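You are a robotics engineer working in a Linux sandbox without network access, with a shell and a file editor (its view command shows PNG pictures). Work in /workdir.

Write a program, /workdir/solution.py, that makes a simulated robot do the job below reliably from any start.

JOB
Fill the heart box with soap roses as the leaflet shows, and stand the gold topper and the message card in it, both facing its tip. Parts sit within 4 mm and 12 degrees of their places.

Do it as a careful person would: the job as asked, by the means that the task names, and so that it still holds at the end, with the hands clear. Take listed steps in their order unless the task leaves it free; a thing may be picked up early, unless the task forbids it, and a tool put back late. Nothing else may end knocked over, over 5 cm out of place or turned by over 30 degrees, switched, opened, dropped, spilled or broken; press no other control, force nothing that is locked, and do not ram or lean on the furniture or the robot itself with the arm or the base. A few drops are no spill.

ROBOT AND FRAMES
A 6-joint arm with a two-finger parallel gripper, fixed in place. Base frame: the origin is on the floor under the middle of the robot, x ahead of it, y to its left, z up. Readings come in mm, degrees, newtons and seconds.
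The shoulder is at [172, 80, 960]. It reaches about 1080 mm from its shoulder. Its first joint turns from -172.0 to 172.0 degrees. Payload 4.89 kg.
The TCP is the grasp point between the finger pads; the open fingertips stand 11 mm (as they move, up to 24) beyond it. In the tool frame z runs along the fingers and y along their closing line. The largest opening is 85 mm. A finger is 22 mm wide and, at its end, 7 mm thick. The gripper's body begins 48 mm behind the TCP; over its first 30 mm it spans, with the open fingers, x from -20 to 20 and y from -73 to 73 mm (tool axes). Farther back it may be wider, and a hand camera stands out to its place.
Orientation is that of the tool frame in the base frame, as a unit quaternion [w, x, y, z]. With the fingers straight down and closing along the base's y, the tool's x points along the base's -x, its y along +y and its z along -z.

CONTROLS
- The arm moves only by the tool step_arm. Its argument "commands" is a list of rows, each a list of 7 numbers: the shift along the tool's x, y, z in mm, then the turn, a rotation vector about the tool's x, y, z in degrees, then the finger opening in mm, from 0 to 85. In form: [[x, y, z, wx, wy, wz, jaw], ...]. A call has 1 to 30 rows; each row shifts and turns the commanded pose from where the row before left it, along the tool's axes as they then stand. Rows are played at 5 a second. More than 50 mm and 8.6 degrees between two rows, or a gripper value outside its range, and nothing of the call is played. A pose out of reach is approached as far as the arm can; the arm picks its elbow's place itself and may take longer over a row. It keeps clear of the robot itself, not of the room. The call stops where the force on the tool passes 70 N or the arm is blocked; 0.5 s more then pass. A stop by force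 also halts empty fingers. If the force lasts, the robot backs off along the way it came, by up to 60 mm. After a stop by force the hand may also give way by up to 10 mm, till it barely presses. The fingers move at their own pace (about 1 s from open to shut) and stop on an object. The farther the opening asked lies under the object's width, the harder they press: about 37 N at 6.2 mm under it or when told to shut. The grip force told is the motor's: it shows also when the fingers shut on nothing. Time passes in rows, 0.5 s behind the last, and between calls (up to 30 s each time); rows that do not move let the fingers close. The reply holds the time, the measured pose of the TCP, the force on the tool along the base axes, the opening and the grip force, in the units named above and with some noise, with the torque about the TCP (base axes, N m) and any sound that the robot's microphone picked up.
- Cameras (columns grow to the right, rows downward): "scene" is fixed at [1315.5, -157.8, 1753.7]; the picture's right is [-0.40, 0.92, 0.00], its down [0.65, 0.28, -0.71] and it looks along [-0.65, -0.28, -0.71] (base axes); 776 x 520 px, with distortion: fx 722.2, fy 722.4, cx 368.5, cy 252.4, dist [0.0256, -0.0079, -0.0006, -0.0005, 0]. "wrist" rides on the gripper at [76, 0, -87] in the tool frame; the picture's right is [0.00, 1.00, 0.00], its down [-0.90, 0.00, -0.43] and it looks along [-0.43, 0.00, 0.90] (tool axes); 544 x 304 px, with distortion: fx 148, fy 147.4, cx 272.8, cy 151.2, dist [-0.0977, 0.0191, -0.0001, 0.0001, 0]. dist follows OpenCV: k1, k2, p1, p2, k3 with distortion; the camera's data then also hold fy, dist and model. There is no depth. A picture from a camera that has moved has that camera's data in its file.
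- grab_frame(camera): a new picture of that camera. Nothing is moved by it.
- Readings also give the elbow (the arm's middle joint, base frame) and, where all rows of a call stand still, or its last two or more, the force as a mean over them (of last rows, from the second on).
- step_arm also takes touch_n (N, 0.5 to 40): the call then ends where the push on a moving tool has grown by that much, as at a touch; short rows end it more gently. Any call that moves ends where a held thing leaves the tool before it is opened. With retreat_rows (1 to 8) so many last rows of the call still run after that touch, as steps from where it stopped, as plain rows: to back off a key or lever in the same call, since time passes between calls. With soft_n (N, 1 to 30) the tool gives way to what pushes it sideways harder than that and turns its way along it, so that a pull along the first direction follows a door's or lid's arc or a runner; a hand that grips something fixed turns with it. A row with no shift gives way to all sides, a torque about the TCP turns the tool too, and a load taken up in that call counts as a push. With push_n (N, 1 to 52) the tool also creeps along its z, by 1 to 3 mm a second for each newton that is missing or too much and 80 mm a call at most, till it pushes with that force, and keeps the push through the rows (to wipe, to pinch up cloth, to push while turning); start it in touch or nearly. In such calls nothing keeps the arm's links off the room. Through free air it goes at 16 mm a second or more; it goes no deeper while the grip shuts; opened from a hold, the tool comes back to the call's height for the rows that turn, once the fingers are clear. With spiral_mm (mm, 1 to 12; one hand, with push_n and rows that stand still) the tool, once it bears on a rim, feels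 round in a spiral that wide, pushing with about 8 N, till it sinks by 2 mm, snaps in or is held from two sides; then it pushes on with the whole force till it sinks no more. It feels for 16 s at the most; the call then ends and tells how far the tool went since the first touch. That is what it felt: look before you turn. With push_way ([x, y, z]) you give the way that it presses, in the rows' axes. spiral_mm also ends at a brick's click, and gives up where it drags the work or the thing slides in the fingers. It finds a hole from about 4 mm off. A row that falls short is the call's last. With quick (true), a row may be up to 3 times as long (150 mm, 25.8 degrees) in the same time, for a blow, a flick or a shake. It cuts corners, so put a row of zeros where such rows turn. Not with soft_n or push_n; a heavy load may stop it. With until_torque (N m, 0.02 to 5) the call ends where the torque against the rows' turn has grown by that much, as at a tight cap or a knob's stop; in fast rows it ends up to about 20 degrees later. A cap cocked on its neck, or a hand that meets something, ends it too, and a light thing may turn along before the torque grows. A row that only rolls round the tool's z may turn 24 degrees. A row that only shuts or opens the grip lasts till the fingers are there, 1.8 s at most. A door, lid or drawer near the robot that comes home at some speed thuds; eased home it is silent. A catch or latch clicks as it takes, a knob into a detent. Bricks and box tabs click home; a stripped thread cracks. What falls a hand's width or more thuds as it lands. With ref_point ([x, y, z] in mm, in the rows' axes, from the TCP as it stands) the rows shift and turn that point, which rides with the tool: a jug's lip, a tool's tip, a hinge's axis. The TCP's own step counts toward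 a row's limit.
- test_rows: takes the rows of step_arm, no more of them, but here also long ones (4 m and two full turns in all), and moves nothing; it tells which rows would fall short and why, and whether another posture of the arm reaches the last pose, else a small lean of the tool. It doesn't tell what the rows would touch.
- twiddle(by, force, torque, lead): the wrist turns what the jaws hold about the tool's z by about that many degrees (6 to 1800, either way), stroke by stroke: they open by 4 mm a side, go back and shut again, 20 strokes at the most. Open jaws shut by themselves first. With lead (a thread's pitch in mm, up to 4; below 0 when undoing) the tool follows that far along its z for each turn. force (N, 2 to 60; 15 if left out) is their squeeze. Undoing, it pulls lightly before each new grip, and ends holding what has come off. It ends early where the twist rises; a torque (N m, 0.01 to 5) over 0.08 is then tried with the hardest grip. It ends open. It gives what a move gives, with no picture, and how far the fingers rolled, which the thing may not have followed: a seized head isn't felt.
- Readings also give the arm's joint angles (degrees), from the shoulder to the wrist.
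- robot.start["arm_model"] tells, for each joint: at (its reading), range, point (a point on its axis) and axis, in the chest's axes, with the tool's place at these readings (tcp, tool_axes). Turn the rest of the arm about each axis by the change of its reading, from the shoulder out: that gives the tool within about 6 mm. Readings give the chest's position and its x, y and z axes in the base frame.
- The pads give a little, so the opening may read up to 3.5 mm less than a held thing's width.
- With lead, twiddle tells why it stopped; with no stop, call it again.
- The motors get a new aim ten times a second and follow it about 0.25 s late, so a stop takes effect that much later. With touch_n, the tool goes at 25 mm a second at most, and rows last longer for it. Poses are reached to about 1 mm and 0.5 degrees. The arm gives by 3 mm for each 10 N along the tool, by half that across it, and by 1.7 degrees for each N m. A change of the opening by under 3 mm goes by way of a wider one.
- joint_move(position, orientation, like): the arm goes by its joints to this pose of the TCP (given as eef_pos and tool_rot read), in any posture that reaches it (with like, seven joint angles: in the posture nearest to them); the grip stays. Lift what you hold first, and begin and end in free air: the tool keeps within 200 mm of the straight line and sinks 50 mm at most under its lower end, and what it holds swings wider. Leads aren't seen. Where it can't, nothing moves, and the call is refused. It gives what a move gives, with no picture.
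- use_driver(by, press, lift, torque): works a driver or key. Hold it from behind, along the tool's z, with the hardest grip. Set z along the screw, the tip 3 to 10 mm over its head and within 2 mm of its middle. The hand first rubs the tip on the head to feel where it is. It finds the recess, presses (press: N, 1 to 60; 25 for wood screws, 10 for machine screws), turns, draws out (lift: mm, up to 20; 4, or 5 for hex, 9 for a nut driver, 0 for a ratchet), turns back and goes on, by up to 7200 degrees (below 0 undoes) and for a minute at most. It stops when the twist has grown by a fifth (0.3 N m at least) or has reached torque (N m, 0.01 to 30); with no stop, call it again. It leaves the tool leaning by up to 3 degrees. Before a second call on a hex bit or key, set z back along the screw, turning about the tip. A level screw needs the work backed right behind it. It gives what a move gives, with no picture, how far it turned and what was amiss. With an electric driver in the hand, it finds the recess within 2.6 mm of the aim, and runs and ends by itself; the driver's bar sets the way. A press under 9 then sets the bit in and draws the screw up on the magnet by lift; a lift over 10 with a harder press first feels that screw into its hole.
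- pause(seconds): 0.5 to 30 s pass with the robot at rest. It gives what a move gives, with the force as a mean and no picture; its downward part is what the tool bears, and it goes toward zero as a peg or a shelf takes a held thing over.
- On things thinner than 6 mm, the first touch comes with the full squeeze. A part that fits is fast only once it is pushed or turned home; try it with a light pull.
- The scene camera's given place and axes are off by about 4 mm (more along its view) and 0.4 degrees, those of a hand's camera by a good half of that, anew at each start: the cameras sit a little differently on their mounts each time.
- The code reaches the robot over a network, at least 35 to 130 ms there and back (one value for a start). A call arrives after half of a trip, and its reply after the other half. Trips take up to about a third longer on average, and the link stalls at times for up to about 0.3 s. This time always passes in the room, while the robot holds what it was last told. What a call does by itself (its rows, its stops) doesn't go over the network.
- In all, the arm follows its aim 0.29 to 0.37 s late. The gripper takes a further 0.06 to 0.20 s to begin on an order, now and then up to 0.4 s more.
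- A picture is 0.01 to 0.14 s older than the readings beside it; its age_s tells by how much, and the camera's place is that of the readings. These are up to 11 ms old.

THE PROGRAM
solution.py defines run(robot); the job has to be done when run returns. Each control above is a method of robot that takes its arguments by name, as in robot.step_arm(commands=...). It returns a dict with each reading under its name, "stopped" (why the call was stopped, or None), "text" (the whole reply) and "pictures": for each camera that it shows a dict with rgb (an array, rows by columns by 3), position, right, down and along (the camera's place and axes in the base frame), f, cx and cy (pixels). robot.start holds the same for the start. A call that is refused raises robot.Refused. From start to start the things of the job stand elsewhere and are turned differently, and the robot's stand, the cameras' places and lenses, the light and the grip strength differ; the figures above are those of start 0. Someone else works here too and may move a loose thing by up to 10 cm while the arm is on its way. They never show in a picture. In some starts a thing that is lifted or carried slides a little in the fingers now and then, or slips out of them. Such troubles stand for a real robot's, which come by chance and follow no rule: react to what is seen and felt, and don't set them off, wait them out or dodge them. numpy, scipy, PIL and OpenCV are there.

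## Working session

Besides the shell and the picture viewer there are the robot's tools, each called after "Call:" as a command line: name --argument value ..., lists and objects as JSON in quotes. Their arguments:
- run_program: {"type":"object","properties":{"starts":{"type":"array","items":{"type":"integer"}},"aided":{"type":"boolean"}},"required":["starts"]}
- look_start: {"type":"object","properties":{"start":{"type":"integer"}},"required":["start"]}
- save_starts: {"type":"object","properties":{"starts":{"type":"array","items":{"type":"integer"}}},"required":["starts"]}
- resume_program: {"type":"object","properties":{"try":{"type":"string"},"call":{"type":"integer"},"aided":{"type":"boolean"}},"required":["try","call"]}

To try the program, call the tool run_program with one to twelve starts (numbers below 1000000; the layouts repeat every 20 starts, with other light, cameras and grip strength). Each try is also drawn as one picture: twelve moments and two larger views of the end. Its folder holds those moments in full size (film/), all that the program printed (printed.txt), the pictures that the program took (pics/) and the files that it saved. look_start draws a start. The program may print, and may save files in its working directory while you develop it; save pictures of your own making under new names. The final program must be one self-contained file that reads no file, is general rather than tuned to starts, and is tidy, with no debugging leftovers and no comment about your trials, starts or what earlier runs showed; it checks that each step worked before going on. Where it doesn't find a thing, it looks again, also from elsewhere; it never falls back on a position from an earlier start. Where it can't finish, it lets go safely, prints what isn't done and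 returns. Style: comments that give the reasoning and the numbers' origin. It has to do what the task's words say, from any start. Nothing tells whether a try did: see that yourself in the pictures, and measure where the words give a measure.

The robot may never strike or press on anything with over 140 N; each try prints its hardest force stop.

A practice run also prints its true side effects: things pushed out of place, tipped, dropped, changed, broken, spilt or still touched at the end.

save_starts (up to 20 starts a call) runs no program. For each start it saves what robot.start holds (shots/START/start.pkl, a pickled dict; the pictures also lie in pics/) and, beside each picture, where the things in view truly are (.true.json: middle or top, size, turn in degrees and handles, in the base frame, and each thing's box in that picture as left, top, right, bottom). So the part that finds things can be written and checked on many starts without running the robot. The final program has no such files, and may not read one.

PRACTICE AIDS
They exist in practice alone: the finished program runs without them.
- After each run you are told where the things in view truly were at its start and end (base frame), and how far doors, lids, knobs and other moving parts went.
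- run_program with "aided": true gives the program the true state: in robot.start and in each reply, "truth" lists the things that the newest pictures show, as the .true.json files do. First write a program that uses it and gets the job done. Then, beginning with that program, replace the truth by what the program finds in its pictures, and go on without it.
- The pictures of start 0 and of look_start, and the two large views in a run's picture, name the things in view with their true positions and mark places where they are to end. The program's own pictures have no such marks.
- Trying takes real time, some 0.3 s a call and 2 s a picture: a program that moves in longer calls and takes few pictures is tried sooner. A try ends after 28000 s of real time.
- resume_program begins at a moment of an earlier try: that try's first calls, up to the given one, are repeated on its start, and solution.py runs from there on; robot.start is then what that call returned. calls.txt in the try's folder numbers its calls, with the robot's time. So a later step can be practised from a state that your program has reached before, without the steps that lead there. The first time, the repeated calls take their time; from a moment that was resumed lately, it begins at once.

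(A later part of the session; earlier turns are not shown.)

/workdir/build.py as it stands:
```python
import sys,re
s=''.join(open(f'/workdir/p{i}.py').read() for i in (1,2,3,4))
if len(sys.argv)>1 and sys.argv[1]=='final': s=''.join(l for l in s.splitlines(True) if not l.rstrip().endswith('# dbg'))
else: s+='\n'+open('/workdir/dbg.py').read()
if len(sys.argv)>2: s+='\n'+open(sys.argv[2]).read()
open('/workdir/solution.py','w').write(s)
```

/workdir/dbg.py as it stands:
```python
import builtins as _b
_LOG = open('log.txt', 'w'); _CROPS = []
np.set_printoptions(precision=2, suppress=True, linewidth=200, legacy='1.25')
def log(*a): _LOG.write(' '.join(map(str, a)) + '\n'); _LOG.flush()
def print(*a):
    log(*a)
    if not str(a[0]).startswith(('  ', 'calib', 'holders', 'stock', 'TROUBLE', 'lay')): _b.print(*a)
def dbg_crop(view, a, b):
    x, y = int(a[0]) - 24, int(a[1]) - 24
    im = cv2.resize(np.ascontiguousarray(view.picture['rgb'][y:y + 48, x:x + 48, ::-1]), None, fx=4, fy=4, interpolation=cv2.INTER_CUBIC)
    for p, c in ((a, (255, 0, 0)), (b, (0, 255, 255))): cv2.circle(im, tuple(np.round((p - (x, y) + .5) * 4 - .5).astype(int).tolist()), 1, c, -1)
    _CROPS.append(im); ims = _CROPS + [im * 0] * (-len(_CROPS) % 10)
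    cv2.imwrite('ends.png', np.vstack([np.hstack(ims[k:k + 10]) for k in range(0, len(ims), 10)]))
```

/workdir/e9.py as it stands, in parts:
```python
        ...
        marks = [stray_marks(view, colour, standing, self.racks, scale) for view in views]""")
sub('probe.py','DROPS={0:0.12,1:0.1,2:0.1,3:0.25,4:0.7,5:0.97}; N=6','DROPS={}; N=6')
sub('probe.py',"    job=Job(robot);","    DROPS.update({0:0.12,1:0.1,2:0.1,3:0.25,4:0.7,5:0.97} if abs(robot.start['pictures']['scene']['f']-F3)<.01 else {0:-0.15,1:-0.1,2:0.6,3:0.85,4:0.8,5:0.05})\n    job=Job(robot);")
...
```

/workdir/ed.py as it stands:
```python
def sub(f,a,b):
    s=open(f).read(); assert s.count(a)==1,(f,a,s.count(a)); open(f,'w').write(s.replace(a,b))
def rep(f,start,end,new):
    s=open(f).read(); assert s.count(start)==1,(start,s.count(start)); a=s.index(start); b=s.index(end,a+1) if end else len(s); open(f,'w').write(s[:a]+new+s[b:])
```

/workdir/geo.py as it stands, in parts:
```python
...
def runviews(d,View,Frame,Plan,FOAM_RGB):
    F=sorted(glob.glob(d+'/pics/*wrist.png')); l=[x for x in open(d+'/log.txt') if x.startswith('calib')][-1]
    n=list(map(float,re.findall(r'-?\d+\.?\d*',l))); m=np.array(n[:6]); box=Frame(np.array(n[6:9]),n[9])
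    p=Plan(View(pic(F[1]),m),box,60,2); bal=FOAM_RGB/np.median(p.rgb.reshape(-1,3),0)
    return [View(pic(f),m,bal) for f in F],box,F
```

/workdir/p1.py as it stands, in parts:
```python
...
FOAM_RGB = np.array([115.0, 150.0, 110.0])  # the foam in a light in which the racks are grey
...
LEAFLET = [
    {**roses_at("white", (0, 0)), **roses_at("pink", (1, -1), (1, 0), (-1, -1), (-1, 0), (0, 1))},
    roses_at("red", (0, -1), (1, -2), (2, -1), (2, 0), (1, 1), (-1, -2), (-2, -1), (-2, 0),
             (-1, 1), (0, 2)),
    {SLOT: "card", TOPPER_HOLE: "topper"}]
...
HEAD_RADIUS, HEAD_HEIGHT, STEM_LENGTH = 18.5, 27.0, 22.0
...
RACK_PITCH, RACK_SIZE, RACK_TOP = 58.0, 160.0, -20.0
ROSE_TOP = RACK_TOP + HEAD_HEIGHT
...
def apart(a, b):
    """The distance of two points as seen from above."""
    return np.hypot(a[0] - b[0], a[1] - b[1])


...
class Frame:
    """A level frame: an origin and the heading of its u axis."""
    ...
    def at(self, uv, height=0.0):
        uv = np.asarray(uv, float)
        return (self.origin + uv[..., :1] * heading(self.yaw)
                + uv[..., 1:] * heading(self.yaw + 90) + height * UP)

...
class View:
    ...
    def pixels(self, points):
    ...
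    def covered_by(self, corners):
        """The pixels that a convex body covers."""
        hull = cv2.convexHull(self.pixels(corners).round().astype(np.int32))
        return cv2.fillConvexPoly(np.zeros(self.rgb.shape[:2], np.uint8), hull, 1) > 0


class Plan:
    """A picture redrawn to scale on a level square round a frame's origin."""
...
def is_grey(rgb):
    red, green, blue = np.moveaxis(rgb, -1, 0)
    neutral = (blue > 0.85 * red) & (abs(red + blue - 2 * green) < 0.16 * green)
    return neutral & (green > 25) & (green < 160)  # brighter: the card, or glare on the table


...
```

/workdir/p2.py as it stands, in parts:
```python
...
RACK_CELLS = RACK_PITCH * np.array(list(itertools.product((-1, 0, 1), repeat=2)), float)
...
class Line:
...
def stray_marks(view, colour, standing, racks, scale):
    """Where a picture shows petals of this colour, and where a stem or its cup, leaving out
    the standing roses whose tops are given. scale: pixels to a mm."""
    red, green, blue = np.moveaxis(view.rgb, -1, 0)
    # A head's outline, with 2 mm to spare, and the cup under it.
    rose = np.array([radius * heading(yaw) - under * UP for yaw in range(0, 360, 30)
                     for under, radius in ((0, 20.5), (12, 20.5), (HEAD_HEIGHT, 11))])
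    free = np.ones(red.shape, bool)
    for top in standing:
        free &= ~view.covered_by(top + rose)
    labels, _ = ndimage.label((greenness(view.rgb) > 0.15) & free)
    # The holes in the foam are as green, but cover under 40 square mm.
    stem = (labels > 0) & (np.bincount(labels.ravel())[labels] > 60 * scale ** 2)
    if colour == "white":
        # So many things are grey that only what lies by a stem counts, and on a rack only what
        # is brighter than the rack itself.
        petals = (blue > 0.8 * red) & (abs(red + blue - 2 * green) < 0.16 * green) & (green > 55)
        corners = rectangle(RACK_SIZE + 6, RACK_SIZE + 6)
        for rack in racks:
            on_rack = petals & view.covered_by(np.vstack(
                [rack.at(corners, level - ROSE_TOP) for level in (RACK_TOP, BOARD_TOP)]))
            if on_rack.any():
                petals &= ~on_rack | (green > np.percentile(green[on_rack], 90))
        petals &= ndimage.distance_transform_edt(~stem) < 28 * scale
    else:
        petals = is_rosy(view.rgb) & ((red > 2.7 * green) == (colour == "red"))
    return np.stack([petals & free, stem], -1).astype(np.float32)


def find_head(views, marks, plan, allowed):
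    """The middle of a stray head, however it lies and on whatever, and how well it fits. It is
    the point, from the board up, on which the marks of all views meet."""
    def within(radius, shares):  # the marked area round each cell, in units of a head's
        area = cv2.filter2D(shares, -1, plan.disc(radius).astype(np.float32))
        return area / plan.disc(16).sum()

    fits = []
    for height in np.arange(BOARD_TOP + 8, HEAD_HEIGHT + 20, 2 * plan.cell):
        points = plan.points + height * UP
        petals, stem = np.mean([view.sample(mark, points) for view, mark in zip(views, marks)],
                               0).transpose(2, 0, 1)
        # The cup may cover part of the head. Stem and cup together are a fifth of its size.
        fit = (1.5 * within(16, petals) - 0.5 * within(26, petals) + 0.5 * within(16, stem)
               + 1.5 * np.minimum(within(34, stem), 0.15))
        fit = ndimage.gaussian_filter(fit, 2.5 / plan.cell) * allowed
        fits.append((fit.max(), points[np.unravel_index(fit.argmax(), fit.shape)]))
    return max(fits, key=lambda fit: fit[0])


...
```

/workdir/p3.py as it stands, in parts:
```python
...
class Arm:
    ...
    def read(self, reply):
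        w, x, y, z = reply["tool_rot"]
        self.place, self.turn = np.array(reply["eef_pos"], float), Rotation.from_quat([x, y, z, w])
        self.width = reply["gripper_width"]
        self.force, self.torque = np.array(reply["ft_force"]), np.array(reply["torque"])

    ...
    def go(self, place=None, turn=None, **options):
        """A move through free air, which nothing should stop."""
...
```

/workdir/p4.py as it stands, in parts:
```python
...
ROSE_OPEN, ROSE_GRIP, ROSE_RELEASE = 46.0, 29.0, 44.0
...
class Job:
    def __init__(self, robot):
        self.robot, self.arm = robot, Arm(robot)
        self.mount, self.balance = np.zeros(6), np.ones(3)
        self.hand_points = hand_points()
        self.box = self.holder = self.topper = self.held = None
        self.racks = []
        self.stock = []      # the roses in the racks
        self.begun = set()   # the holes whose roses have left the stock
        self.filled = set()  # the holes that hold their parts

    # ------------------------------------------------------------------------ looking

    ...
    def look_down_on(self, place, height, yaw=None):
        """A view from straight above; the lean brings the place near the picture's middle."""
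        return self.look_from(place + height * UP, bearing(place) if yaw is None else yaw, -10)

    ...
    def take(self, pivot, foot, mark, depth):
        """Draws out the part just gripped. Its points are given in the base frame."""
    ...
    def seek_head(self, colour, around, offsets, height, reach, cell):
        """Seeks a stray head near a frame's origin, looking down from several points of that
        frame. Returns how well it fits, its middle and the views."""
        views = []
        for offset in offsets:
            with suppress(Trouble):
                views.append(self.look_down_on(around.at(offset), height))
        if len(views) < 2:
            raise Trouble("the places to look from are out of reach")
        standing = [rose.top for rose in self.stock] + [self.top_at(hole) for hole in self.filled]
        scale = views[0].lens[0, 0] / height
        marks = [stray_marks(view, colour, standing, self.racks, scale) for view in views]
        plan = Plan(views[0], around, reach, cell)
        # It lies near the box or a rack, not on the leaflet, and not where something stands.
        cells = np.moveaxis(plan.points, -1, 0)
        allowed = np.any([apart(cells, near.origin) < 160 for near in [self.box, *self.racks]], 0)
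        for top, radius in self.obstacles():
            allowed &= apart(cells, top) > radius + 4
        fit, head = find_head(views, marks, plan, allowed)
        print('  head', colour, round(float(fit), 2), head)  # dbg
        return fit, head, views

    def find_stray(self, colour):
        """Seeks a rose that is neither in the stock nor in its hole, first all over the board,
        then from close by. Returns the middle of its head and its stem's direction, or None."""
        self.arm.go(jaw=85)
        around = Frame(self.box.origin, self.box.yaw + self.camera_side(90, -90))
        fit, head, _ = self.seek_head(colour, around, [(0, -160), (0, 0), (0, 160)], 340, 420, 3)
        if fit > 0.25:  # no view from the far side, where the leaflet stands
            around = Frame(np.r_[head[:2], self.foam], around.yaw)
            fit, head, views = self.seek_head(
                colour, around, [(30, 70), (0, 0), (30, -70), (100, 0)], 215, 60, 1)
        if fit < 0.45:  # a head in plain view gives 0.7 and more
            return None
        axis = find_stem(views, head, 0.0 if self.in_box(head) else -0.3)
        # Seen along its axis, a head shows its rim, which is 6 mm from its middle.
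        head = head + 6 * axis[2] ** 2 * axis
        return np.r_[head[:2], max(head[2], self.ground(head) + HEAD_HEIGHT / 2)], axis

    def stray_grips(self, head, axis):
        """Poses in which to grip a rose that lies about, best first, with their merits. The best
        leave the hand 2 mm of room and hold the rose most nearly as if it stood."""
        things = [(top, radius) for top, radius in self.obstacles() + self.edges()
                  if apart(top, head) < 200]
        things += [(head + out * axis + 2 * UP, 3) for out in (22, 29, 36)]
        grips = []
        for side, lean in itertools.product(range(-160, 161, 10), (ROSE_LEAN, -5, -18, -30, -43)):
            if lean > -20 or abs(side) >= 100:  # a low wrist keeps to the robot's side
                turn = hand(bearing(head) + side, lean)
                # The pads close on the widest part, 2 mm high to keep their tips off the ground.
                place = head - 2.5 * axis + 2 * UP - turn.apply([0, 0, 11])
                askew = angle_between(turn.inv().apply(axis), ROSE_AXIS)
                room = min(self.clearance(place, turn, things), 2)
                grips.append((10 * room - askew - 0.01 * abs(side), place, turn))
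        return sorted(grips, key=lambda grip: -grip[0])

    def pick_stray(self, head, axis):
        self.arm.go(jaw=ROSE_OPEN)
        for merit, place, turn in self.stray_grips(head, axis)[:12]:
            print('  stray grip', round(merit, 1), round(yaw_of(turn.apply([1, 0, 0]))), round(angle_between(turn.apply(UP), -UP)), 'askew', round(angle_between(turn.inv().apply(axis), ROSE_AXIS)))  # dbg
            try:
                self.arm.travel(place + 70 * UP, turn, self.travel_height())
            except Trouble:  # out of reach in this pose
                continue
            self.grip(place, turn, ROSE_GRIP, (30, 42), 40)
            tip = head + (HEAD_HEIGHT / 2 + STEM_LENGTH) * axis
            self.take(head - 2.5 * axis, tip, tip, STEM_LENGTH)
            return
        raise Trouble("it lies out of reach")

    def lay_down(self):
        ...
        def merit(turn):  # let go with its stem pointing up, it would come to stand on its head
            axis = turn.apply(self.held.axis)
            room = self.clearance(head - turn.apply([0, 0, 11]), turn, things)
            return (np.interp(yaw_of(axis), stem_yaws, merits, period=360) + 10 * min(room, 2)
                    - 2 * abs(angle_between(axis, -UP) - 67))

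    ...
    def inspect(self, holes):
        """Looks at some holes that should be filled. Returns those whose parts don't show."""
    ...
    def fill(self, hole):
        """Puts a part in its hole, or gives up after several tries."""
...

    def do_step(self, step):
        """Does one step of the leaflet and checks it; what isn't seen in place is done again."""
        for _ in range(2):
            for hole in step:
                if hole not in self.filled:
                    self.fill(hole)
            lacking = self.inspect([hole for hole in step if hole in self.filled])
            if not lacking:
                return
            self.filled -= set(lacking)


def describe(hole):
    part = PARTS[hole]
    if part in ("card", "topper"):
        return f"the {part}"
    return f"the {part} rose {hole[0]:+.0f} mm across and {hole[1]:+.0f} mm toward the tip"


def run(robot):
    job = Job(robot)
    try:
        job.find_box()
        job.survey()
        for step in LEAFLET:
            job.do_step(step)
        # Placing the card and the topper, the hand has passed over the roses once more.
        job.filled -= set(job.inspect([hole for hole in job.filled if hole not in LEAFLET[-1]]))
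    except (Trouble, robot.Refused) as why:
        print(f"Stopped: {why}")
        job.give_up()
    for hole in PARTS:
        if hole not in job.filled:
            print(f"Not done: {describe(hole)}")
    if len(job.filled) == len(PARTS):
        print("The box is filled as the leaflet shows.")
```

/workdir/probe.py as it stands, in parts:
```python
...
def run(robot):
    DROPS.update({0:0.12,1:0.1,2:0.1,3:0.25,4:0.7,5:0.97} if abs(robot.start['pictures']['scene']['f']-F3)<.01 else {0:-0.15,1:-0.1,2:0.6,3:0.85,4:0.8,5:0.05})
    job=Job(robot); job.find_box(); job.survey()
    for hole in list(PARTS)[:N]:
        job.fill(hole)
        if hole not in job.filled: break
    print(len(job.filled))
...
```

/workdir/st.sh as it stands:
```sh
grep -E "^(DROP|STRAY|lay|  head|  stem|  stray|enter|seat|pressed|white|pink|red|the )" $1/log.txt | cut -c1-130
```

Call:
run_program --starts '[3,6]' --aided true

```text
start 3: the program ran to its end; ended at 413 s after 367 calls; force stops 0; side effects: none; picture: runs/021_start3/film.png
truly, at the start (base frame, mm): red soap rose middle [700.0, -580.0, 776.0], turned 180.0 degrees; red soap rose middle [816.0, -580.0, 776.0], turned 180.0 degrees; red soap rose middle [758.0, -522.0, 776.0], turned 180.0 degrees; pink soap rose middle [758.0, -580.0, 776.0], turned 180.0 degrees; red soap rose middle [700.0, -464.0, 776.0], turned 180.0 degrees; pink soap rose middle [816.0, -522.0, 776.0], turned 180.0 degrees; red soap rose middle [816.0, -464.0, 776.0], turned 180.0 degrees; red soap rose middle [262.0, -580.0, 776.0], turned 180.0 degrees; pink soap rose middle [320.0, -580.0, 776.0], turned 180.0 degrees; white soap rose middle [700.0, -522.0, 776.0], turned 180.0 degrees; pink soap rose middle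 [262.0, -522.0, 776.0], turned 180.0 degrees; red soap rose middle [204.0, -580.0, 776.0], turned 180.0 degrees; red soap rose middle [204.0, -522.0, 776.0], turned 180.0 degrees; pink soap rose middle [262.0, -464.0, 776.0], turned 180.0 degrees; red soap rose middle [320.0, -464.0, 776.0], turned 180.0 degrees; red soap rose middle [204.0, -464.0, 776.0], turned 180.0 degrees
truly, at the end (base frame, mm): red soap rose middle [700.0, -580.0, 776.0], turned -180.0 degrees; red soap rose middle [816.0, -580.0, 776.0], turned -180.0 degrees; red soap rose middle [758.0, -522.0, 776.0], turned -180.0 degrees; pink soap rose middle [758.0, -580.0, 776.0], turned -180.0 degrees; red soap rose middle [700.0, -464.0, 776.0], turned -180.0 degrees; pink soap rose middle [816.0, -522.0, 776.0], turned -180.0 degrees; red soap rose middle [816.0, -464.0, 776.0], turned -180.0 degrees; red soap rose middle [262.0, -580.0, 776.0], turned -180.0 degrees; pink soap rose middle [320.0, -580.0, 776.0], turned -180.0 degrees; white soap rose middle [662.0, -509.0, 775.0], turned -92.0 degrees; pink soap rose middle [262.0, -522.0, 776.0], turned -180.0 degrees; red soap rose middle [204.0, -580.0, 776.0], turned -180.0 degrees; red soap rose middle [204.0, -522.0, 776.0], turned -180.0 degrees; pink soap rose middle [262.0, -464.0, 776.0], turned -180.0 degrees; red soap rose middle [320.0, -464.0, 776.0], turned -180.0 degrees; red soap rose middle [204.0, -464.0, 776.0], turned -180.0 degrees
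DROP 0 [ 675. -514.  878.]
white: test
white: the fingers met something on the way down
white: the fingers closed to 28.9 mm, which doesn't fit the part
white: the fingers closed to 29.3 mm, which doesn't fit the part
white: the fingers closed to 29.1 mm, which doesn't fit the part
white: the fingers closed to 28.7 mm, which doesn't fit the part
white: the fingers closed to 29.2 mm, which doesn't fit the part
white: the fingers closed to 28.8 mm, which doesn't fit the part
0

start 6: the program ran to its end; ended at 336 s after 275 calls; force stops 0; side effects: none; picture: runs/021_start6/film.png
truly, at the start (base frame, mm): red soap rose middle [700.0, -580.0, 776.0], turned 180.0 degrees; red soap rose middle [816.0, -580.0, 776.0], turned 180.0 degrees; red soap rose middle [758.0, -522.0, 776.0], turned 180.0 degrees; pink soap rose middle [758.0, -580.0, 776.0], turned 180.0 degrees; red soap rose middle [700.0, -464.0, 776.0], turned 180.0 degrees; pink soap rose middle [816.0, -522.0, 776.0], turned 180.0 degrees; red soap rose middle [816.0, -464.0, 776.0], turned 180.0 degrees; red soap rose middle [262.0, -580.0, 776.0], turned 180.0 degrees; pink soap rose middle [320.0, -580.0, 776.0], turned 180.0 degrees; white soap rose middle [700.0, -522.0, 776.0], turned 180.0 degrees; pink soap rose middle [262.0, -522.0, 776.0], turned 180.0 degrees; red soap rose middle [204.0, -580.0, 776.0], turned 180.0 degrees; red soap rose middle [204.0, -522.0, 776.0], turned 180.0 degrees; pink soap rose middle [262.0, -464.0, 776.0], turned 180.0 degrees; red soap rose middle [320.0, -464.0, 776.0], turned 180.0 degrees; red soap rose middle [204.0, -464.0, 776.0], turned 180.0 degrees
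truly, at the end (base frame, mm): red soap rose middle [699.0, -581.0, 776.0], turned -176.0 degrees; red soap rose middle [816.0, -580.0, 776.0], turned 180.0 degrees; red soap rose middle [758.0, -522.0, 776.0], turned 180.0 degrees; pink soap rose middle [758.0, -580.0, 776.0], turned 180.0 degrees; red soap rose middle [700.0, -464.0, 776.0], turned 180.0 degrees; pink soap rose middle [816.0, -522.0, 776.0], turned 180.0 degrees; red soap rose middle [816.0, -464.0, 776.0], turned 180.0 degrees; red soap rose middle [262.0, -580.0, 776.0], turned 180.0 degrees; pink soap rose middle [320.0, -580.0, 776.0], turned 180.0 degrees; white soap rose middle [715.0, -505.0, 785.0], turned -39.0 degrees; pink soap rose middle [262.0, -522.0, 776.0], turned 180.0 degrees; red soap rose middle [204.0, -580.0, 776.0], turned 180.0 degrees; red soap rose middle [204.0, -522.0, 776.0], turned 180.0 degrees; pink soap rose middle [262.0, -464.0, 776.0], turned 180.0 degrees; red soap rose middle [320.0, -464.0, 776.0], turned 180.0 degrees; red soap rose middle [204.0, -464.0, 776.0], turned 180.0 degrees
DROP 0 [ 727. -528.  878.]
white: test
STRAY None
white: the white rose isn't where it was
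STRAY None
MISSING Counter({'white': 1})
MISSING Counter({'white': 1})
MISSING Counter({'white': 1})
white: no white rose was found
STRAY None
MISSING Counter({'white': 1})
MISSING Counter({'white': 1})
white: the white rose isn't where it was
STRAY None
white: the white rose isn't where it was
STRAY None
MISSING Counter({'white': 1})
MISSING Counter({'white': 1})
white: the white rose isn't where it was
STRAY None
MISSING Counter({'white': 1})
white: the white rose isn't where it was
STRAY None
MISSING Counter({'white': 1})
MISSING Counter({'white': 1})
MISSING Counter({'white': 1})
white: no white rose was found
0
```

```bash
cd /workdir && sh st.sh runs/021_start3 | head -14; sh st.sh runs/021_start6 | head -5; cat > w2.py <<'E'
import sys,cv2,glob,numpy as np
from geo import *
exec(''.join(open(f'p{i}.py').read() for i in (1,2,3)))
rows=[]
for d,c,n in eval(sys.argv[1]):
    V,box,F=runviews(d,View,Frame,Plan,FOAM_RGB)
    S=glob.glob(d+'/pics/*scene.png')
    i=[k for k,f in enumerate(F) if f.replace('wrist','scene').replace(f.split('/')[-1][:-10],'%03d'%(int(f.split('/')[-1][:-10])+1)) in S][n]
    rows.append(np.hstack([np.clip(Plan(v,Frame(np.array(c,float),0),50,.5).rgb[::-1,:,::-1]*1.3,0,255).astype(np.uint8) for v in V[i+3:i+9]]))
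    print([f[-13:-10] for f in F[i+3:i+9]])
cv2.imwrite('v/s.png',np.vstack(rows))
E
python3 w2.py "[('runs/021_start3',(662,-505,775),0),('runs/021_start3',(662,-505,775),1),('runs/021_start6',(715,-505,788),0)]"
```

```text
DROP 0 [ 675. -514.  878.]
white: test
  head white 0.49 [ 686.46 -524.04  772.3 ]
  head white 0.57 [ 657.46 -504.03  760.3 ]
  stem 0.312 -18 155
STRAY white [ 659. -505.  766.] [ 0.4  -0.13  0.91] truth whit [ 664. -508.  776.] 157 c-est [ 0.1 -1.9  0.2]
  stray grip -146.9 0 43 askew 100
white: the fingers met something on the way down
  head white 0.49 [ 682.97 -520.41  778.3 ]
  head white 0.58 [ 683.97 -519.41  784.3 ]
  stem 0.207 150 83
STRAY white [ 684. -519.  788.] [-0.86  0.5  -0.12] truth whit [ 662. -509.  775.] 166 c-est [-12.4   4.9 -11.5]
  stray grip -32.8 150 18 askew 52
white: the fingers closed to 28.9 mm, which doesn't fit the part
DROP 0 [ 727. -528.  878.]
white: test
  head white 0.0 [ 932.52 -902.67  760.3 ]
STRAY None
white: the white rose isn't where it was
['063', '067', '072', '078', '083', '088']
['119', '122', '127', '132', '138', '142']
['060', '064', '068', '072', '076', '079']
```

View /workdir/v/s.png

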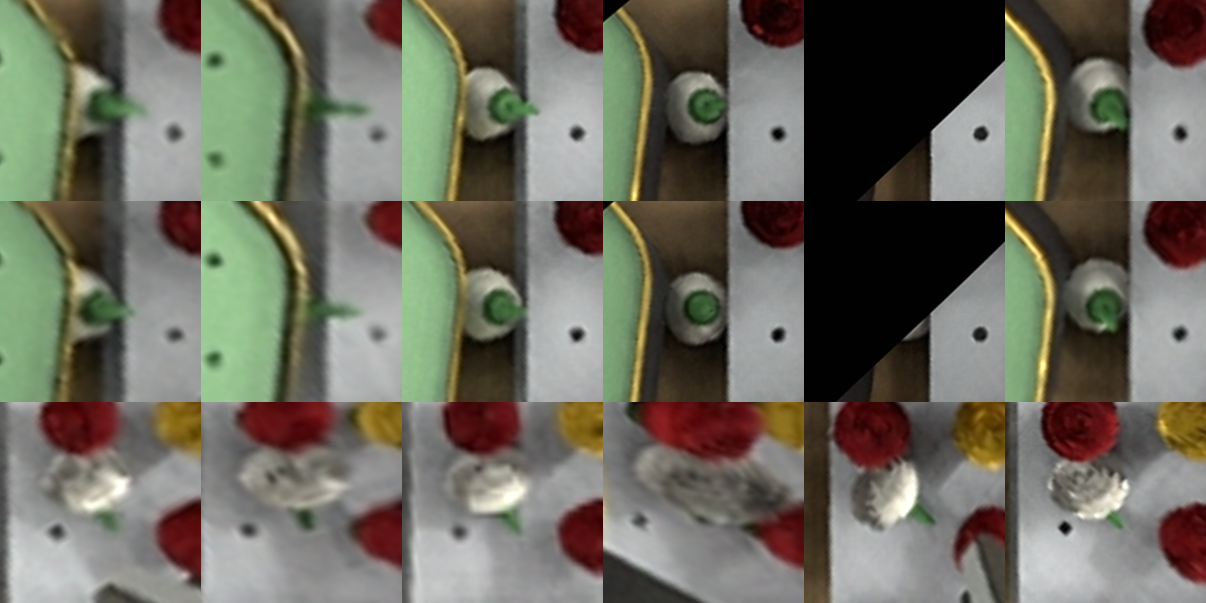

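```bash
cd /workdir && cat > w3.py <<'E'
from geo import *
exec(''.join(open(f'p{i}.py').read() for i in (1,2,3)))
ims=[]
for d,c,ns in [('runs/021_start3',(662,-505,775),('072','078')),('runs/021_start6',(715,-505,788),('060','068','076','079')),('runs/017_start48',(700,-522,794),(7,)),('runs/017_start50',(700,-522,794),(7,))]:
    V,box,F=runviews(d,View,Frame,Plan,FOAM_RGB)
    for k,(v,f) in enumerate(zip(V,F)):
        if f[-13:-10] in ns or k in ns:
            rgb=cv2.GaussianBlur(Plan(v,Frame(np.array(c,float),0),60,.8).rgb[::-1],(0,0),1.5); q=rgb[...,2]/rgb[...,0]
            m=np.median(q[is_grey(rgb)]); 
            ims.append(np.vstack([np.clip(rgb[...,::-1]*1.3,0,255),np.repeat(np.clip((q/m-0.8)/0.3*255,0,255)[...,None],3,-1),np.repeat(((q/m<.96)&(q/m>.8))[...,None]*255,3,-1)]))
cv2.imwrite('v/s.png',np.hstack(ims).astype(np.uint8))
E
python3 w3.py
```

```text
(no output)
```

View /workdir/v/s.png

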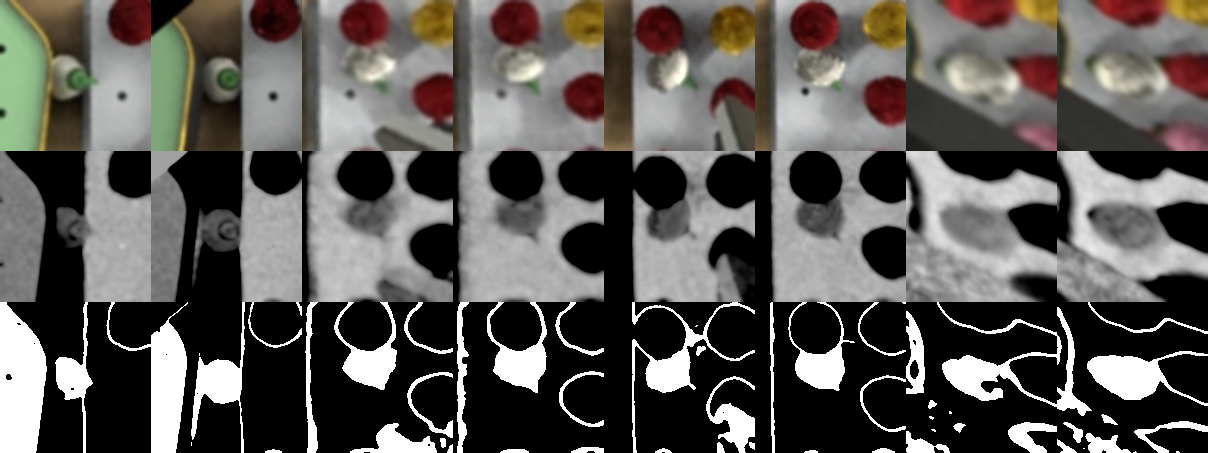

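```bash
cd /workdir && cat > e10.py <<'E'
from ed import *
P='p4.py'
rep('p2.py','''    if colour == "white":
        # So many''','    else:\n        petals = is_rosy','''    if colour == "white":  # it has about a tenth less blue for its red than the racks
        tops = [view.covered_by(rack.at(RACK_CELLS, RACK_TOP - ROSE_TOP)) for rack in racks]
        grey = is_grey(view.rgb) & np.any(tops, 0)
        coolness = blue / np.maximum(red, 1)
        coolness /= np.median(coolness[grey]) if grey.any() else 1
        petals = ((coolness > 0.8) & (coolness < 0.96) & (green > 55)
                  & (abs(red + blue - 2 * green) < 0.16 * green))
''')
sub(P,'''        views = []
        for offset in offsets:
            with suppress(Trouble):
                views.append(self.look_down_on(around.at(offset), height))
''','''        views = []
        for offset in offsets:
            with suppress(Trouble):
                view = self.look_down_on(around.at(offset), height)
                if view.pixels(around.origin)[1] > 20:  # at the end of its reach the hand leans
                    views.append(view)
''')
sub(P,"[(30, 70), (0, 0), (30, -70), (100, 0)]","[(55, 70), (10, 0), (55, -70), (105, 0)]")
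sub(P,"grips.append((10 * room - askew","grips.append((30 * room - askew")
sub(P,"period=360) + 10 * min(room, 2)","period=360) + 30 * min(room, 2)")
sub('probe.py','{0:0.12,1:0.1,2:0.1,3:0.25,4:0.7,5:0.97}','{0:0.55,1:0.1,2:0.1,3:0.25,4:0.7,5:0.97}')
E
python3 e10.py; python3 build.py dev probe.py; sed -n '/^def stray_marks/,/^def find_head/p' p2.py | tail -16
```

```text
    labels, _ = ndimage.label((greenness(view.rgb) > 0.15) & free)
    # The holes in the foam are as green, but cover under 40 square mm.
    stem = (labels > 0) & (np.bincount(labels.ravel())[labels] > 60 * scale ** 2)
    if colour == "white":  # it has about a tenth less blue for its red than the racks
        tops = [view.covered_by(rack.at(RACK_CELLS, RACK_TOP - ROSE_TOP)) for rack in racks]
        grey = is_grey(view.rgb) & np.any(tops, 0)
        coolness = blue / np.maximum(red, 1)
        coolness /= np.median(coolness[grey]) if grey.any() else 1
        petals = ((coolness > 0.8) & (coolness < 0.96) & (green > 55)
                  & (abs(red + blue - 2 * green) < 0.16 * green))
    else:
        petals = is_rosy(view.rgb) & ((red > 2.7 * green) == (colour == "red"))
    return np.stack([petals & free, stem], -1).astype(np.float32)


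def find_head(views, marks, plan, allowed):
```

Call:
run_program --starts '[3,6]' --aided true

```text
start 3: the program ran to its end; ended at 1421 s after 1126 calls; force stops 0; side effects: none; picture: runs/022_start3/film.png
truly, at the start (base frame, mm): red soap rose middle [700.0, -580.0, 776.0], turned 180.0 degrees; red soap rose middle [816.0, -580.0, 776.0], turned 180.0 degrees; red soap rose middle [758.0, -522.0, 776.0], turned 180.0 degrees; pink soap rose middle [758.0, -580.0, 776.0], turned 180.0 degrees; red soap rose middle [700.0, -464.0, 776.0], turned 180.0 degrees; pink soap rose middle [816.0, -522.0, 776.0], turned 180.0 degrees; red soap rose middle [816.0, -464.0, 776.0], turned 180.0 degrees; red soap rose middle [262.0, -580.0, 776.0], turned 180.0 degrees; pink soap rose middle [320.0, -580.0, 776.0], turned 180.0 degrees; white soap rose middle [700.0, -522.0, 776.0], turned 180.0 degrees; pink soap rose middle [262.0, -522.0, 776.0], turned 180.0 degrees; red soap rose middle [204.0, -580.0, 776.0], turned 180.0 degrees; red soap rose middle [204.0, -522.0, 776.0], turned 180.0 degrees; pink soap rose middle [262.0, -464.0, 776.0], turned 180.0 degrees; red soap rose middle [320.0, -464.0, 776.0], turned 180.0 degrees; red soap rose middle [204.0, -464.0, 776.0], turned 180.0 degrees
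truly, at the end (base frame, mm): red soap rose middle [701.0, -581.0, 776.0], turned -178.0 degrees; red soap rose middle [816.0, -580.0, 776.0], turned 180.0 degrees; red soap rose middle [758.0, -522.0, 776.0], turned 180.0 degrees; pink soap rose middle [511.0, -441.0, 796.0], turned -9.0 degrees; red soap rose middle [700.0, -464.0, 776.0], turned 180.0 degrees; pink soap rose middle [463.0, -534.0, 796.0], turned 179.0 degrees; red soap rose middle [816.0, -464.0, 776.0], turned 180.0 degrees; pink soap rose middle [557.0, -535.0, 796.0], turned 145.0 degrees; white soap rose middle [511.0, -488.0, 796.0], turned 0.0 degrees; pink soap rose middle [557.0, -489.0, 796.0], turned 179.0 degrees; red soap rose middle [204.0, -580.0, 776.0], turned 180.0 degrees; red soap rose middle [203.0, -522.0, 776.0], turned 180.0 degrees; pink soap rose middle [464.0, -487.0, 796.0], turned 8.0 degrees; red soap rose middle [320.0, -464.0, 776.0], turned 180.0 degrees; red soap rose middle [204.0, -464.0, 776.0], turned 180.0 degrees; gold heart topper middle [735.0, -380.0, 802.0], turned 180.0 degrees
DROP 0 [ 590. -496.  879.]
white: test
white: it hangs askew in the fingers
pressed 6.3
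seat 0 short 1.5 swung 71.3
DROP 1 [ 342. -575.  888.]
pink: test
pink: the fingers met something on the way down
pink: the fingers met something on the way down
pink: it hangs askew in the fingers
binds [-0.5 -0.6  0.8] [0.03 0.01 0.  ]
binds [1.5 2.6 8.9] [ 0.08 -0.03  0.02]
seat 1 short 1.8 swung 73.8
DROP 2 [ 289. -466.  889.]
pink: test
STRAY None
MISSING Counter({'pink': 1})
MISSING Counter({'pink': 1})
MISSING Counter({'pink': 1})
DROP 3 [ 682. -565.  889.]
pink: test
STRAY None
MISSING Counter({'pink': 2})
MISSING Counter({'pink': 2})
MISSING Counter({'pink': 2})
pink: no pink rose was found
STRAY None
MISSING Counter({'pink': 2})
MISSING Counter({'pink': 2})
MISSING Counter({'pink': 2})
pink: no pink rose was found
STRAY None
MISSING Counter({'pink': 2})
MISSING Counter({'pink': 2})
MISSING Counter({'pink': 2})
pink: no pink rose was found
pink: it hangs askew in the fingers
pink: it hangs askew in the fingers
DROP 4 [ 404. -497.  887.]
pink: test
binds [ 0.3 -1.   0.5] [ 0.01 -0.02 -0.02]
seat 4 short 1.8 swung 73.3
pink: no pink rose was found
pink: it hangs askew in the fingers
DROP 5 [ 495. -440.  888.]
pink: test
pink: it hangs askew in the fingers
binds [ 0.8 -0.1  0.6] [-0.05  0.    0.01]
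binds [0.8 0.4 0.7] [ 0.02 -0.03  0.01]
binds [0.5 0.1 1. ] [-0.01  0.    0.02]
seat 5 short 3.1 swung 76.7
pressed -0.7
6

start 6: the program ran to its end; ended at 577 s after 484 calls; force stops 0; side effects: none; picture: runs/022_start6/film.png
truly, at the start (base frame, mm): red soap rose middle [700.0, -580.0, 776.0], turned 180.0 degrees; red soap rose middle [816.0, -580.0, 776.0], turned 180.0 degrees; red soap rose middle [758.0, -522.0, 776.0], turned 180.0 degrees; pink soap rose middle [758.0, -580.0, 776.0], turned 180.0 degrees; red soap rose middle [700.0, -464.0, 776.0], turned 180.0 degrees; pink soap rose middle [816.0, -522.0, 776.0], turned 180.0 degrees; red soap rose middle [816.0, -464.0, 776.0], turned 180.0 degrees; red soap rose middle [262.0, -580.0, 776.0], turned 180.0 degrees; pink soap rose middle [320.0, -580.0, 776.0], turned 180.0 degrees; white soap rose middle [700.0, -522.0, 776.0], turned 180.0 degrees; pink soap rose middle [262.0, -522.0, 776.0], turned 180.0 degrees; red soap rose middle [204.0, -580.0, 776.0], turned 180.0 degrees; red soap rose middle [204.0, -522.0, 776.0], turned 180.0 degrees; pink soap rose middle [262.0, -464.0, 776.0], turned 180.0 degrees; red soap rose middle [320.0, -464.0, 776.0], turned 180.0 degrees; red soap rose middle [204.0, -464.0, 776.0], turned 180.0 degrees
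truly, at the end (base frame, mm): red soap rose middle [699.0, -580.0, 776.0], turned -174.0 degrees; red soap rose middle [816.0, -580.0, 776.0], turned 180.0 degrees; red soap rose middle [758.0, -522.0, 776.0], turned 180.0 degrees; pink soap rose middle [758.0, -580.0, 776.0], turned 180.0 degrees; red soap rose middle [699.0, -464.0, 776.0], turned 180.0 degrees; pink soap rose middle [816.0, -522.0, 776.0], turned 180.0 degrees; red soap rose middle [816.0, -464.0, 776.0], turned 180.0 degrees; red soap rose middle [261.0, -581.0, 776.0], turned -180.0 degrees; pink soap rose middle [287.0, -577.0, 784.0], turned -169.0 degrees; white soap rose middle [509.0, -485.0, 796.0], turned 180.0 degrees; pink soap rose middle [261.0, -521.0, 776.0], turned 176.0 degrees; red soap rose middle [204.0, -580.0, 776.0], turned 180.0 degrees; red soap rose middle [204.0, -522.0, 776.0], turned 180.0 degrees; pink soap rose middle [262.0, -464.0, 776.0], turned 180.0 degrees; red soap rose middle [320.0, -464.0, 776.0], turned 180.0 degrees; red soap rose middle [204.0, -464.0, 776.0], turned 180.0 degrees
DROP 0 [ 727. -528.  878.]
white: test
white: it hangs askew in the fingers
pressed 7.0
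binds [-0.3 -0.2  0.3] [ 0.    0.02 -0.01]
binds [0.9 0.6 1.4] [ 0.   -0.01 -0.02]
binds [-0.1  0.2  1.6] [ 0.    0.   -0.03]
seat 0 short 2.3 swung 71.2
DROP 1 [ 295. -584.  888.]
pink: test
pink: the fingers met something on the way down
pink: the fingers met something on the way down
pink: the fingers met something on the way down
pink: the fingers met something on the way down
pink: the fingers met something on the way down
pink: the fingers met something on the way down
pink: the fingers met something on the way down
1
```

```bash
cd /workdir && sh st.sh runs/022_start3 | grep -v "  stem\|enter" | sed -n 9,40p | cut -c1-118; echo; sh st.sh runs/022_start6 | grep -v "  stem" | sed -n '/DROP 1/,$p' | grep -v head | head -8| cut -c1-118; grep -A12 "stray grip" runs/022_start6/log.txt | grep -v "None$" | grep " mv" | tail -3 | cut -c1-170
```

```text
pressed 6.3
  head white 0.88 [ 512.85 -484.66  808.39]
  head white 0.77 [ 513.85 -484.66  804.39]
STRAY white [ 514. -485.  808.] [-0.3  -0.92 -0.26] truth whit [ 510. -496.  804.] 67 c-est [-0.4 -0.9 -1. ]
  stray grip 39.7 -109 43 askew 19
seat 0 short 1.5 swung 71.3
DROP 1 [ 342. -575.  888.]
pink: test
  head pink 0.57 [ 362.84 -574.52  778.39]
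  head pink 0.73 [ 363.84 -577.52  768.39]
STRAY pink [ 364. -578.  768.] [-0.37 -0.84 -0.39] truth pink [ 359. -591.  759.] 66 c-est [-0.4 -3.5 -4.7]
  stray grip -82.1 -164 5 askew 56
pink: the fingers met something on the way down
  head pink 0.58 [ 365.41 -574.58  778.39]
  head pink 0.76 [ 363.41 -576.58  768.39]
STRAY pink [ 363. -577.  768.] [-0.37 -0.84 -0.39] truth pink [ 359. -591.  759.] 66 c-est [ 0.1 -4.4 -4.7]
  stray grip -82.1 -164 5 askew 56
pink: the fingers met something on the way down
  head pink 0.6 [ 362.59 -575.01  772.39]
  head pink 0.75 [ 363.6  -577.01  768.39]
STRAY pink [ 363. -578.  768.] [-0.37 -0.84 -0.39] truth pink [ 359. -591.  759.] 66 c-est [-0.1 -4.  -4.7]
  stray grip -82.1 -164 5 askew 56
pink: it hangs askew in the fingers
lay down [ 463. -532.  794.] 175 [-0.62 -0.65 -0.44]
  head pink 0.74 [ 461.59 -529.52  808.39]
  head pink 0.86 [ 462.59 -529.52  808.39]
STRAY pink [ 462. -530.  808.] [-0.68 -0.62 -0.39] truth pink [ 453. -539.  805.] 66 c-est [-1.4 -2.1  1.3]
  stray grip 47.5 -135 43 askew 11
seat 1 short 1.8 swung 73.8
DROP 2 [ 289. -466.  889.]
pink: test
  head pink 0.69 [ 285.65 -419.26  760.39]

DROP 1 [ 295. -584.  888.]
pink: test
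STRAY pink [ 291. -565.  788.] [-0.2  -0.94 -0.26] truth pink [ 287. -577.  784.] 67 c-est [-1.8 -1.7 -1.2]
  stray grip -104.3 -140 43 askew 39
pink: the fingers met something on the way down
STRAY pink [ 291. -565.  788.] [-0.2  -0.94 -0.26] truth pink [ 287. -577.  784.] 67 c-est [-1.7 -1.4 -0.8]
  stray grip -100.4 -140 43 askew 39
pink: the fingers met something on the way down
   mv 472.5 [ 298.2 -557.5  799. ] [-0.2 -0.1 13. ] w 45.9 0.2 [0.1, 0.4, -0.2] [0.01, -0.03, 0.0] stopped in row 8: the force on the tool chang
   mv 523.2 [ 297.2 -557.9  798.4] [-0.1 -0.7 13.5] w 45.9 0.0 [0.0, -0.5, -0.2] [0.0, 0.02, -0.02] stopped in row 8: the force on the tool chang
   mv 573.2 [ 297.6 -559.3  798.5] [-0.3 -0.2 10.9] w 46.1 0.0 [0.5, 0.6, -0.2] [0.0, -0.02, 0.01] stopped in row 9: the force on the tool chang
```

```bash
cd /workdir && sh st.sh runs/022_start3 | grep -v "  stem\|enter" | sed -n 40,75p | cut -c1-110 | grep -v "^lay"
```

```text
  head pink 0.69 [ 285.65 -419.26  760.39]
  head pink 0.39 [ 276.65 -418.27  760.39]
STRAY None
DROP 3 [ 682. -565.  889.]
pink: test
  head pink 0.71 [ 284.87 -420.06  760.39]
  head pink 0.4 [ 275.87 -418.08  760.39]
STRAY None
pink: no pink rose was found
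  head pink 0.47 [ 284.83 -419.12  760.39]
  head pink 0.4 [ 276.83 -418.1   760.39]
STRAY None
pink: no pink rose was found
  head pink 0.47 [ 284.8  -419.    760.39]
  head pink 0.4 [ 276.8  -416.99  760.39]
STRAY None
pink: no pink rose was found
  head pink 0.6 [ 284.92 -418.89  760.39]
  head pink 0.47 [ 275.92 -416.86  760.39]
STRAY pink [ 276. -417.  766.] [ 0.01 -0.02  1.  ] truth pink [ 276. -420.  772.] 180 c-est [-0.  -2.9 -5.4]
  stray grip -90.0 102 18 askew 150
pink: it hangs askew in the fingers
  head pink 0.55 [ 239.36 -515.33  778.39]
  head pink 0.73 [ 238.37 -513.33  776.39]
STRAY pink [ 238. -514.  788.] [-0.06 -0.14  0.99] truth pink [ 236. -517.  798.] 180 c-est [-1.3 -1.3 -0.8]
  stray grip -58.0 -154 43 askew 117
pink: it hangs askew in the fingers
  head pink 0.75 [ 269.5  -518.22  790.39]
  head pink 0.76 [ 269.49 -519.22  788.39]
STRAY pink [ 270. -519.  788.] [ 0.97  0.   -0.26] truth pink [ 283. -520.  785.] 66 c-est [ 2.5 -0.8 -0.4]
  stray grip 40.0 -1 43 askew 19
DROP 4 [ 404. -497.  887.]
pink: test
  head pink 0.55 [ 407.79 -497.28  802.39]
```

```bash
cd /workdir && cat > e11.py <<'E'
from ed import *
P='p4.py'
rep('p2.py','        # The cup may cover part','        fit = ndimage.gaussian_filter(fit, 2.5 / plan.cell) * allowed','''        inside, round_about = within(16, petals), within(26, petals)
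        # The cup may cover part of the head. It and the stem count only beside petals.
        green = 0.5 * within(16, stem) + 1.5 * np.minimum(within(34, stem), 0.15)
        fit = 1.5 * inside - 0.5 * round_about + green * np.minimum(inside / 0.2, 1)
''')
sub(P,"if fit > 0.25:  # no view","if fit > 0.2:  # no view")
sub(P,"if fit < 0.45:  # a head in plain view gives 0.7 and more","if fit < 0.3:  # a head gives 0.7 in plain view, and half that behind the card")
sub(P,"(105, 0)], 215, 60, 1)","(105, 0)], 230, 60, 1)")
rep(P,'    def pick_stray(','            print(\'  stray grip','''    def pick_stray(self, head, axis):
        self.arm.go(jaw=ROSE_OPEN)
        for merit, place, turn in self.stray_grips(head, axis)[:40]:
            if any(apart(head, other) < 8 and (turn.inv() * tried).magnitude() < 0.35
                   for other, tried in self.failed_grips):
                continue
            self.failed_grips.append((head, turn))
''')
sub(P,'''            self.take(head - 2.5 * axis, tip, tip, STEM_LENGTH)
''','''            self.take(head - 2.5 * axis, tip, tip, STEM_LENGTH)
            self.failed_grips = []
''')
sub(P,'''        self.filled = set()  # the holes that hold their parts
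''','''        self.filled = set()  # the holes that hold their parts
        self.failed_grips = []
''')
rep(P,'    def do_step(','def describe(','''    def do_step(self, holes):
        """Fills these holes and checks them. What isn't seen in place then is done again: a rose
        that lay hemmed in by others may have room by now."""
        for _ in range(2):
            self.failed_grips = []
            for hole in holes:
                if hole not in self.filled:
                    self.fill(hole)
            self.filled -= set(self.inspect([hole for hole in holes if hole in self.filled]))
            if self.filled.issuperset(holes):
                return


''')
sub(P,'''        for step in LEAFLET:
            job.do_step(step)
''','''        due = []
        for step in LEAFLET:
            due = [hole for hole in due if hole not in job.filled] + list(step)
            job.do_step(due)
''')
E
python3 e11.py; python3 build.py; python3 -c "import solution"
```

```text
(no output)
```

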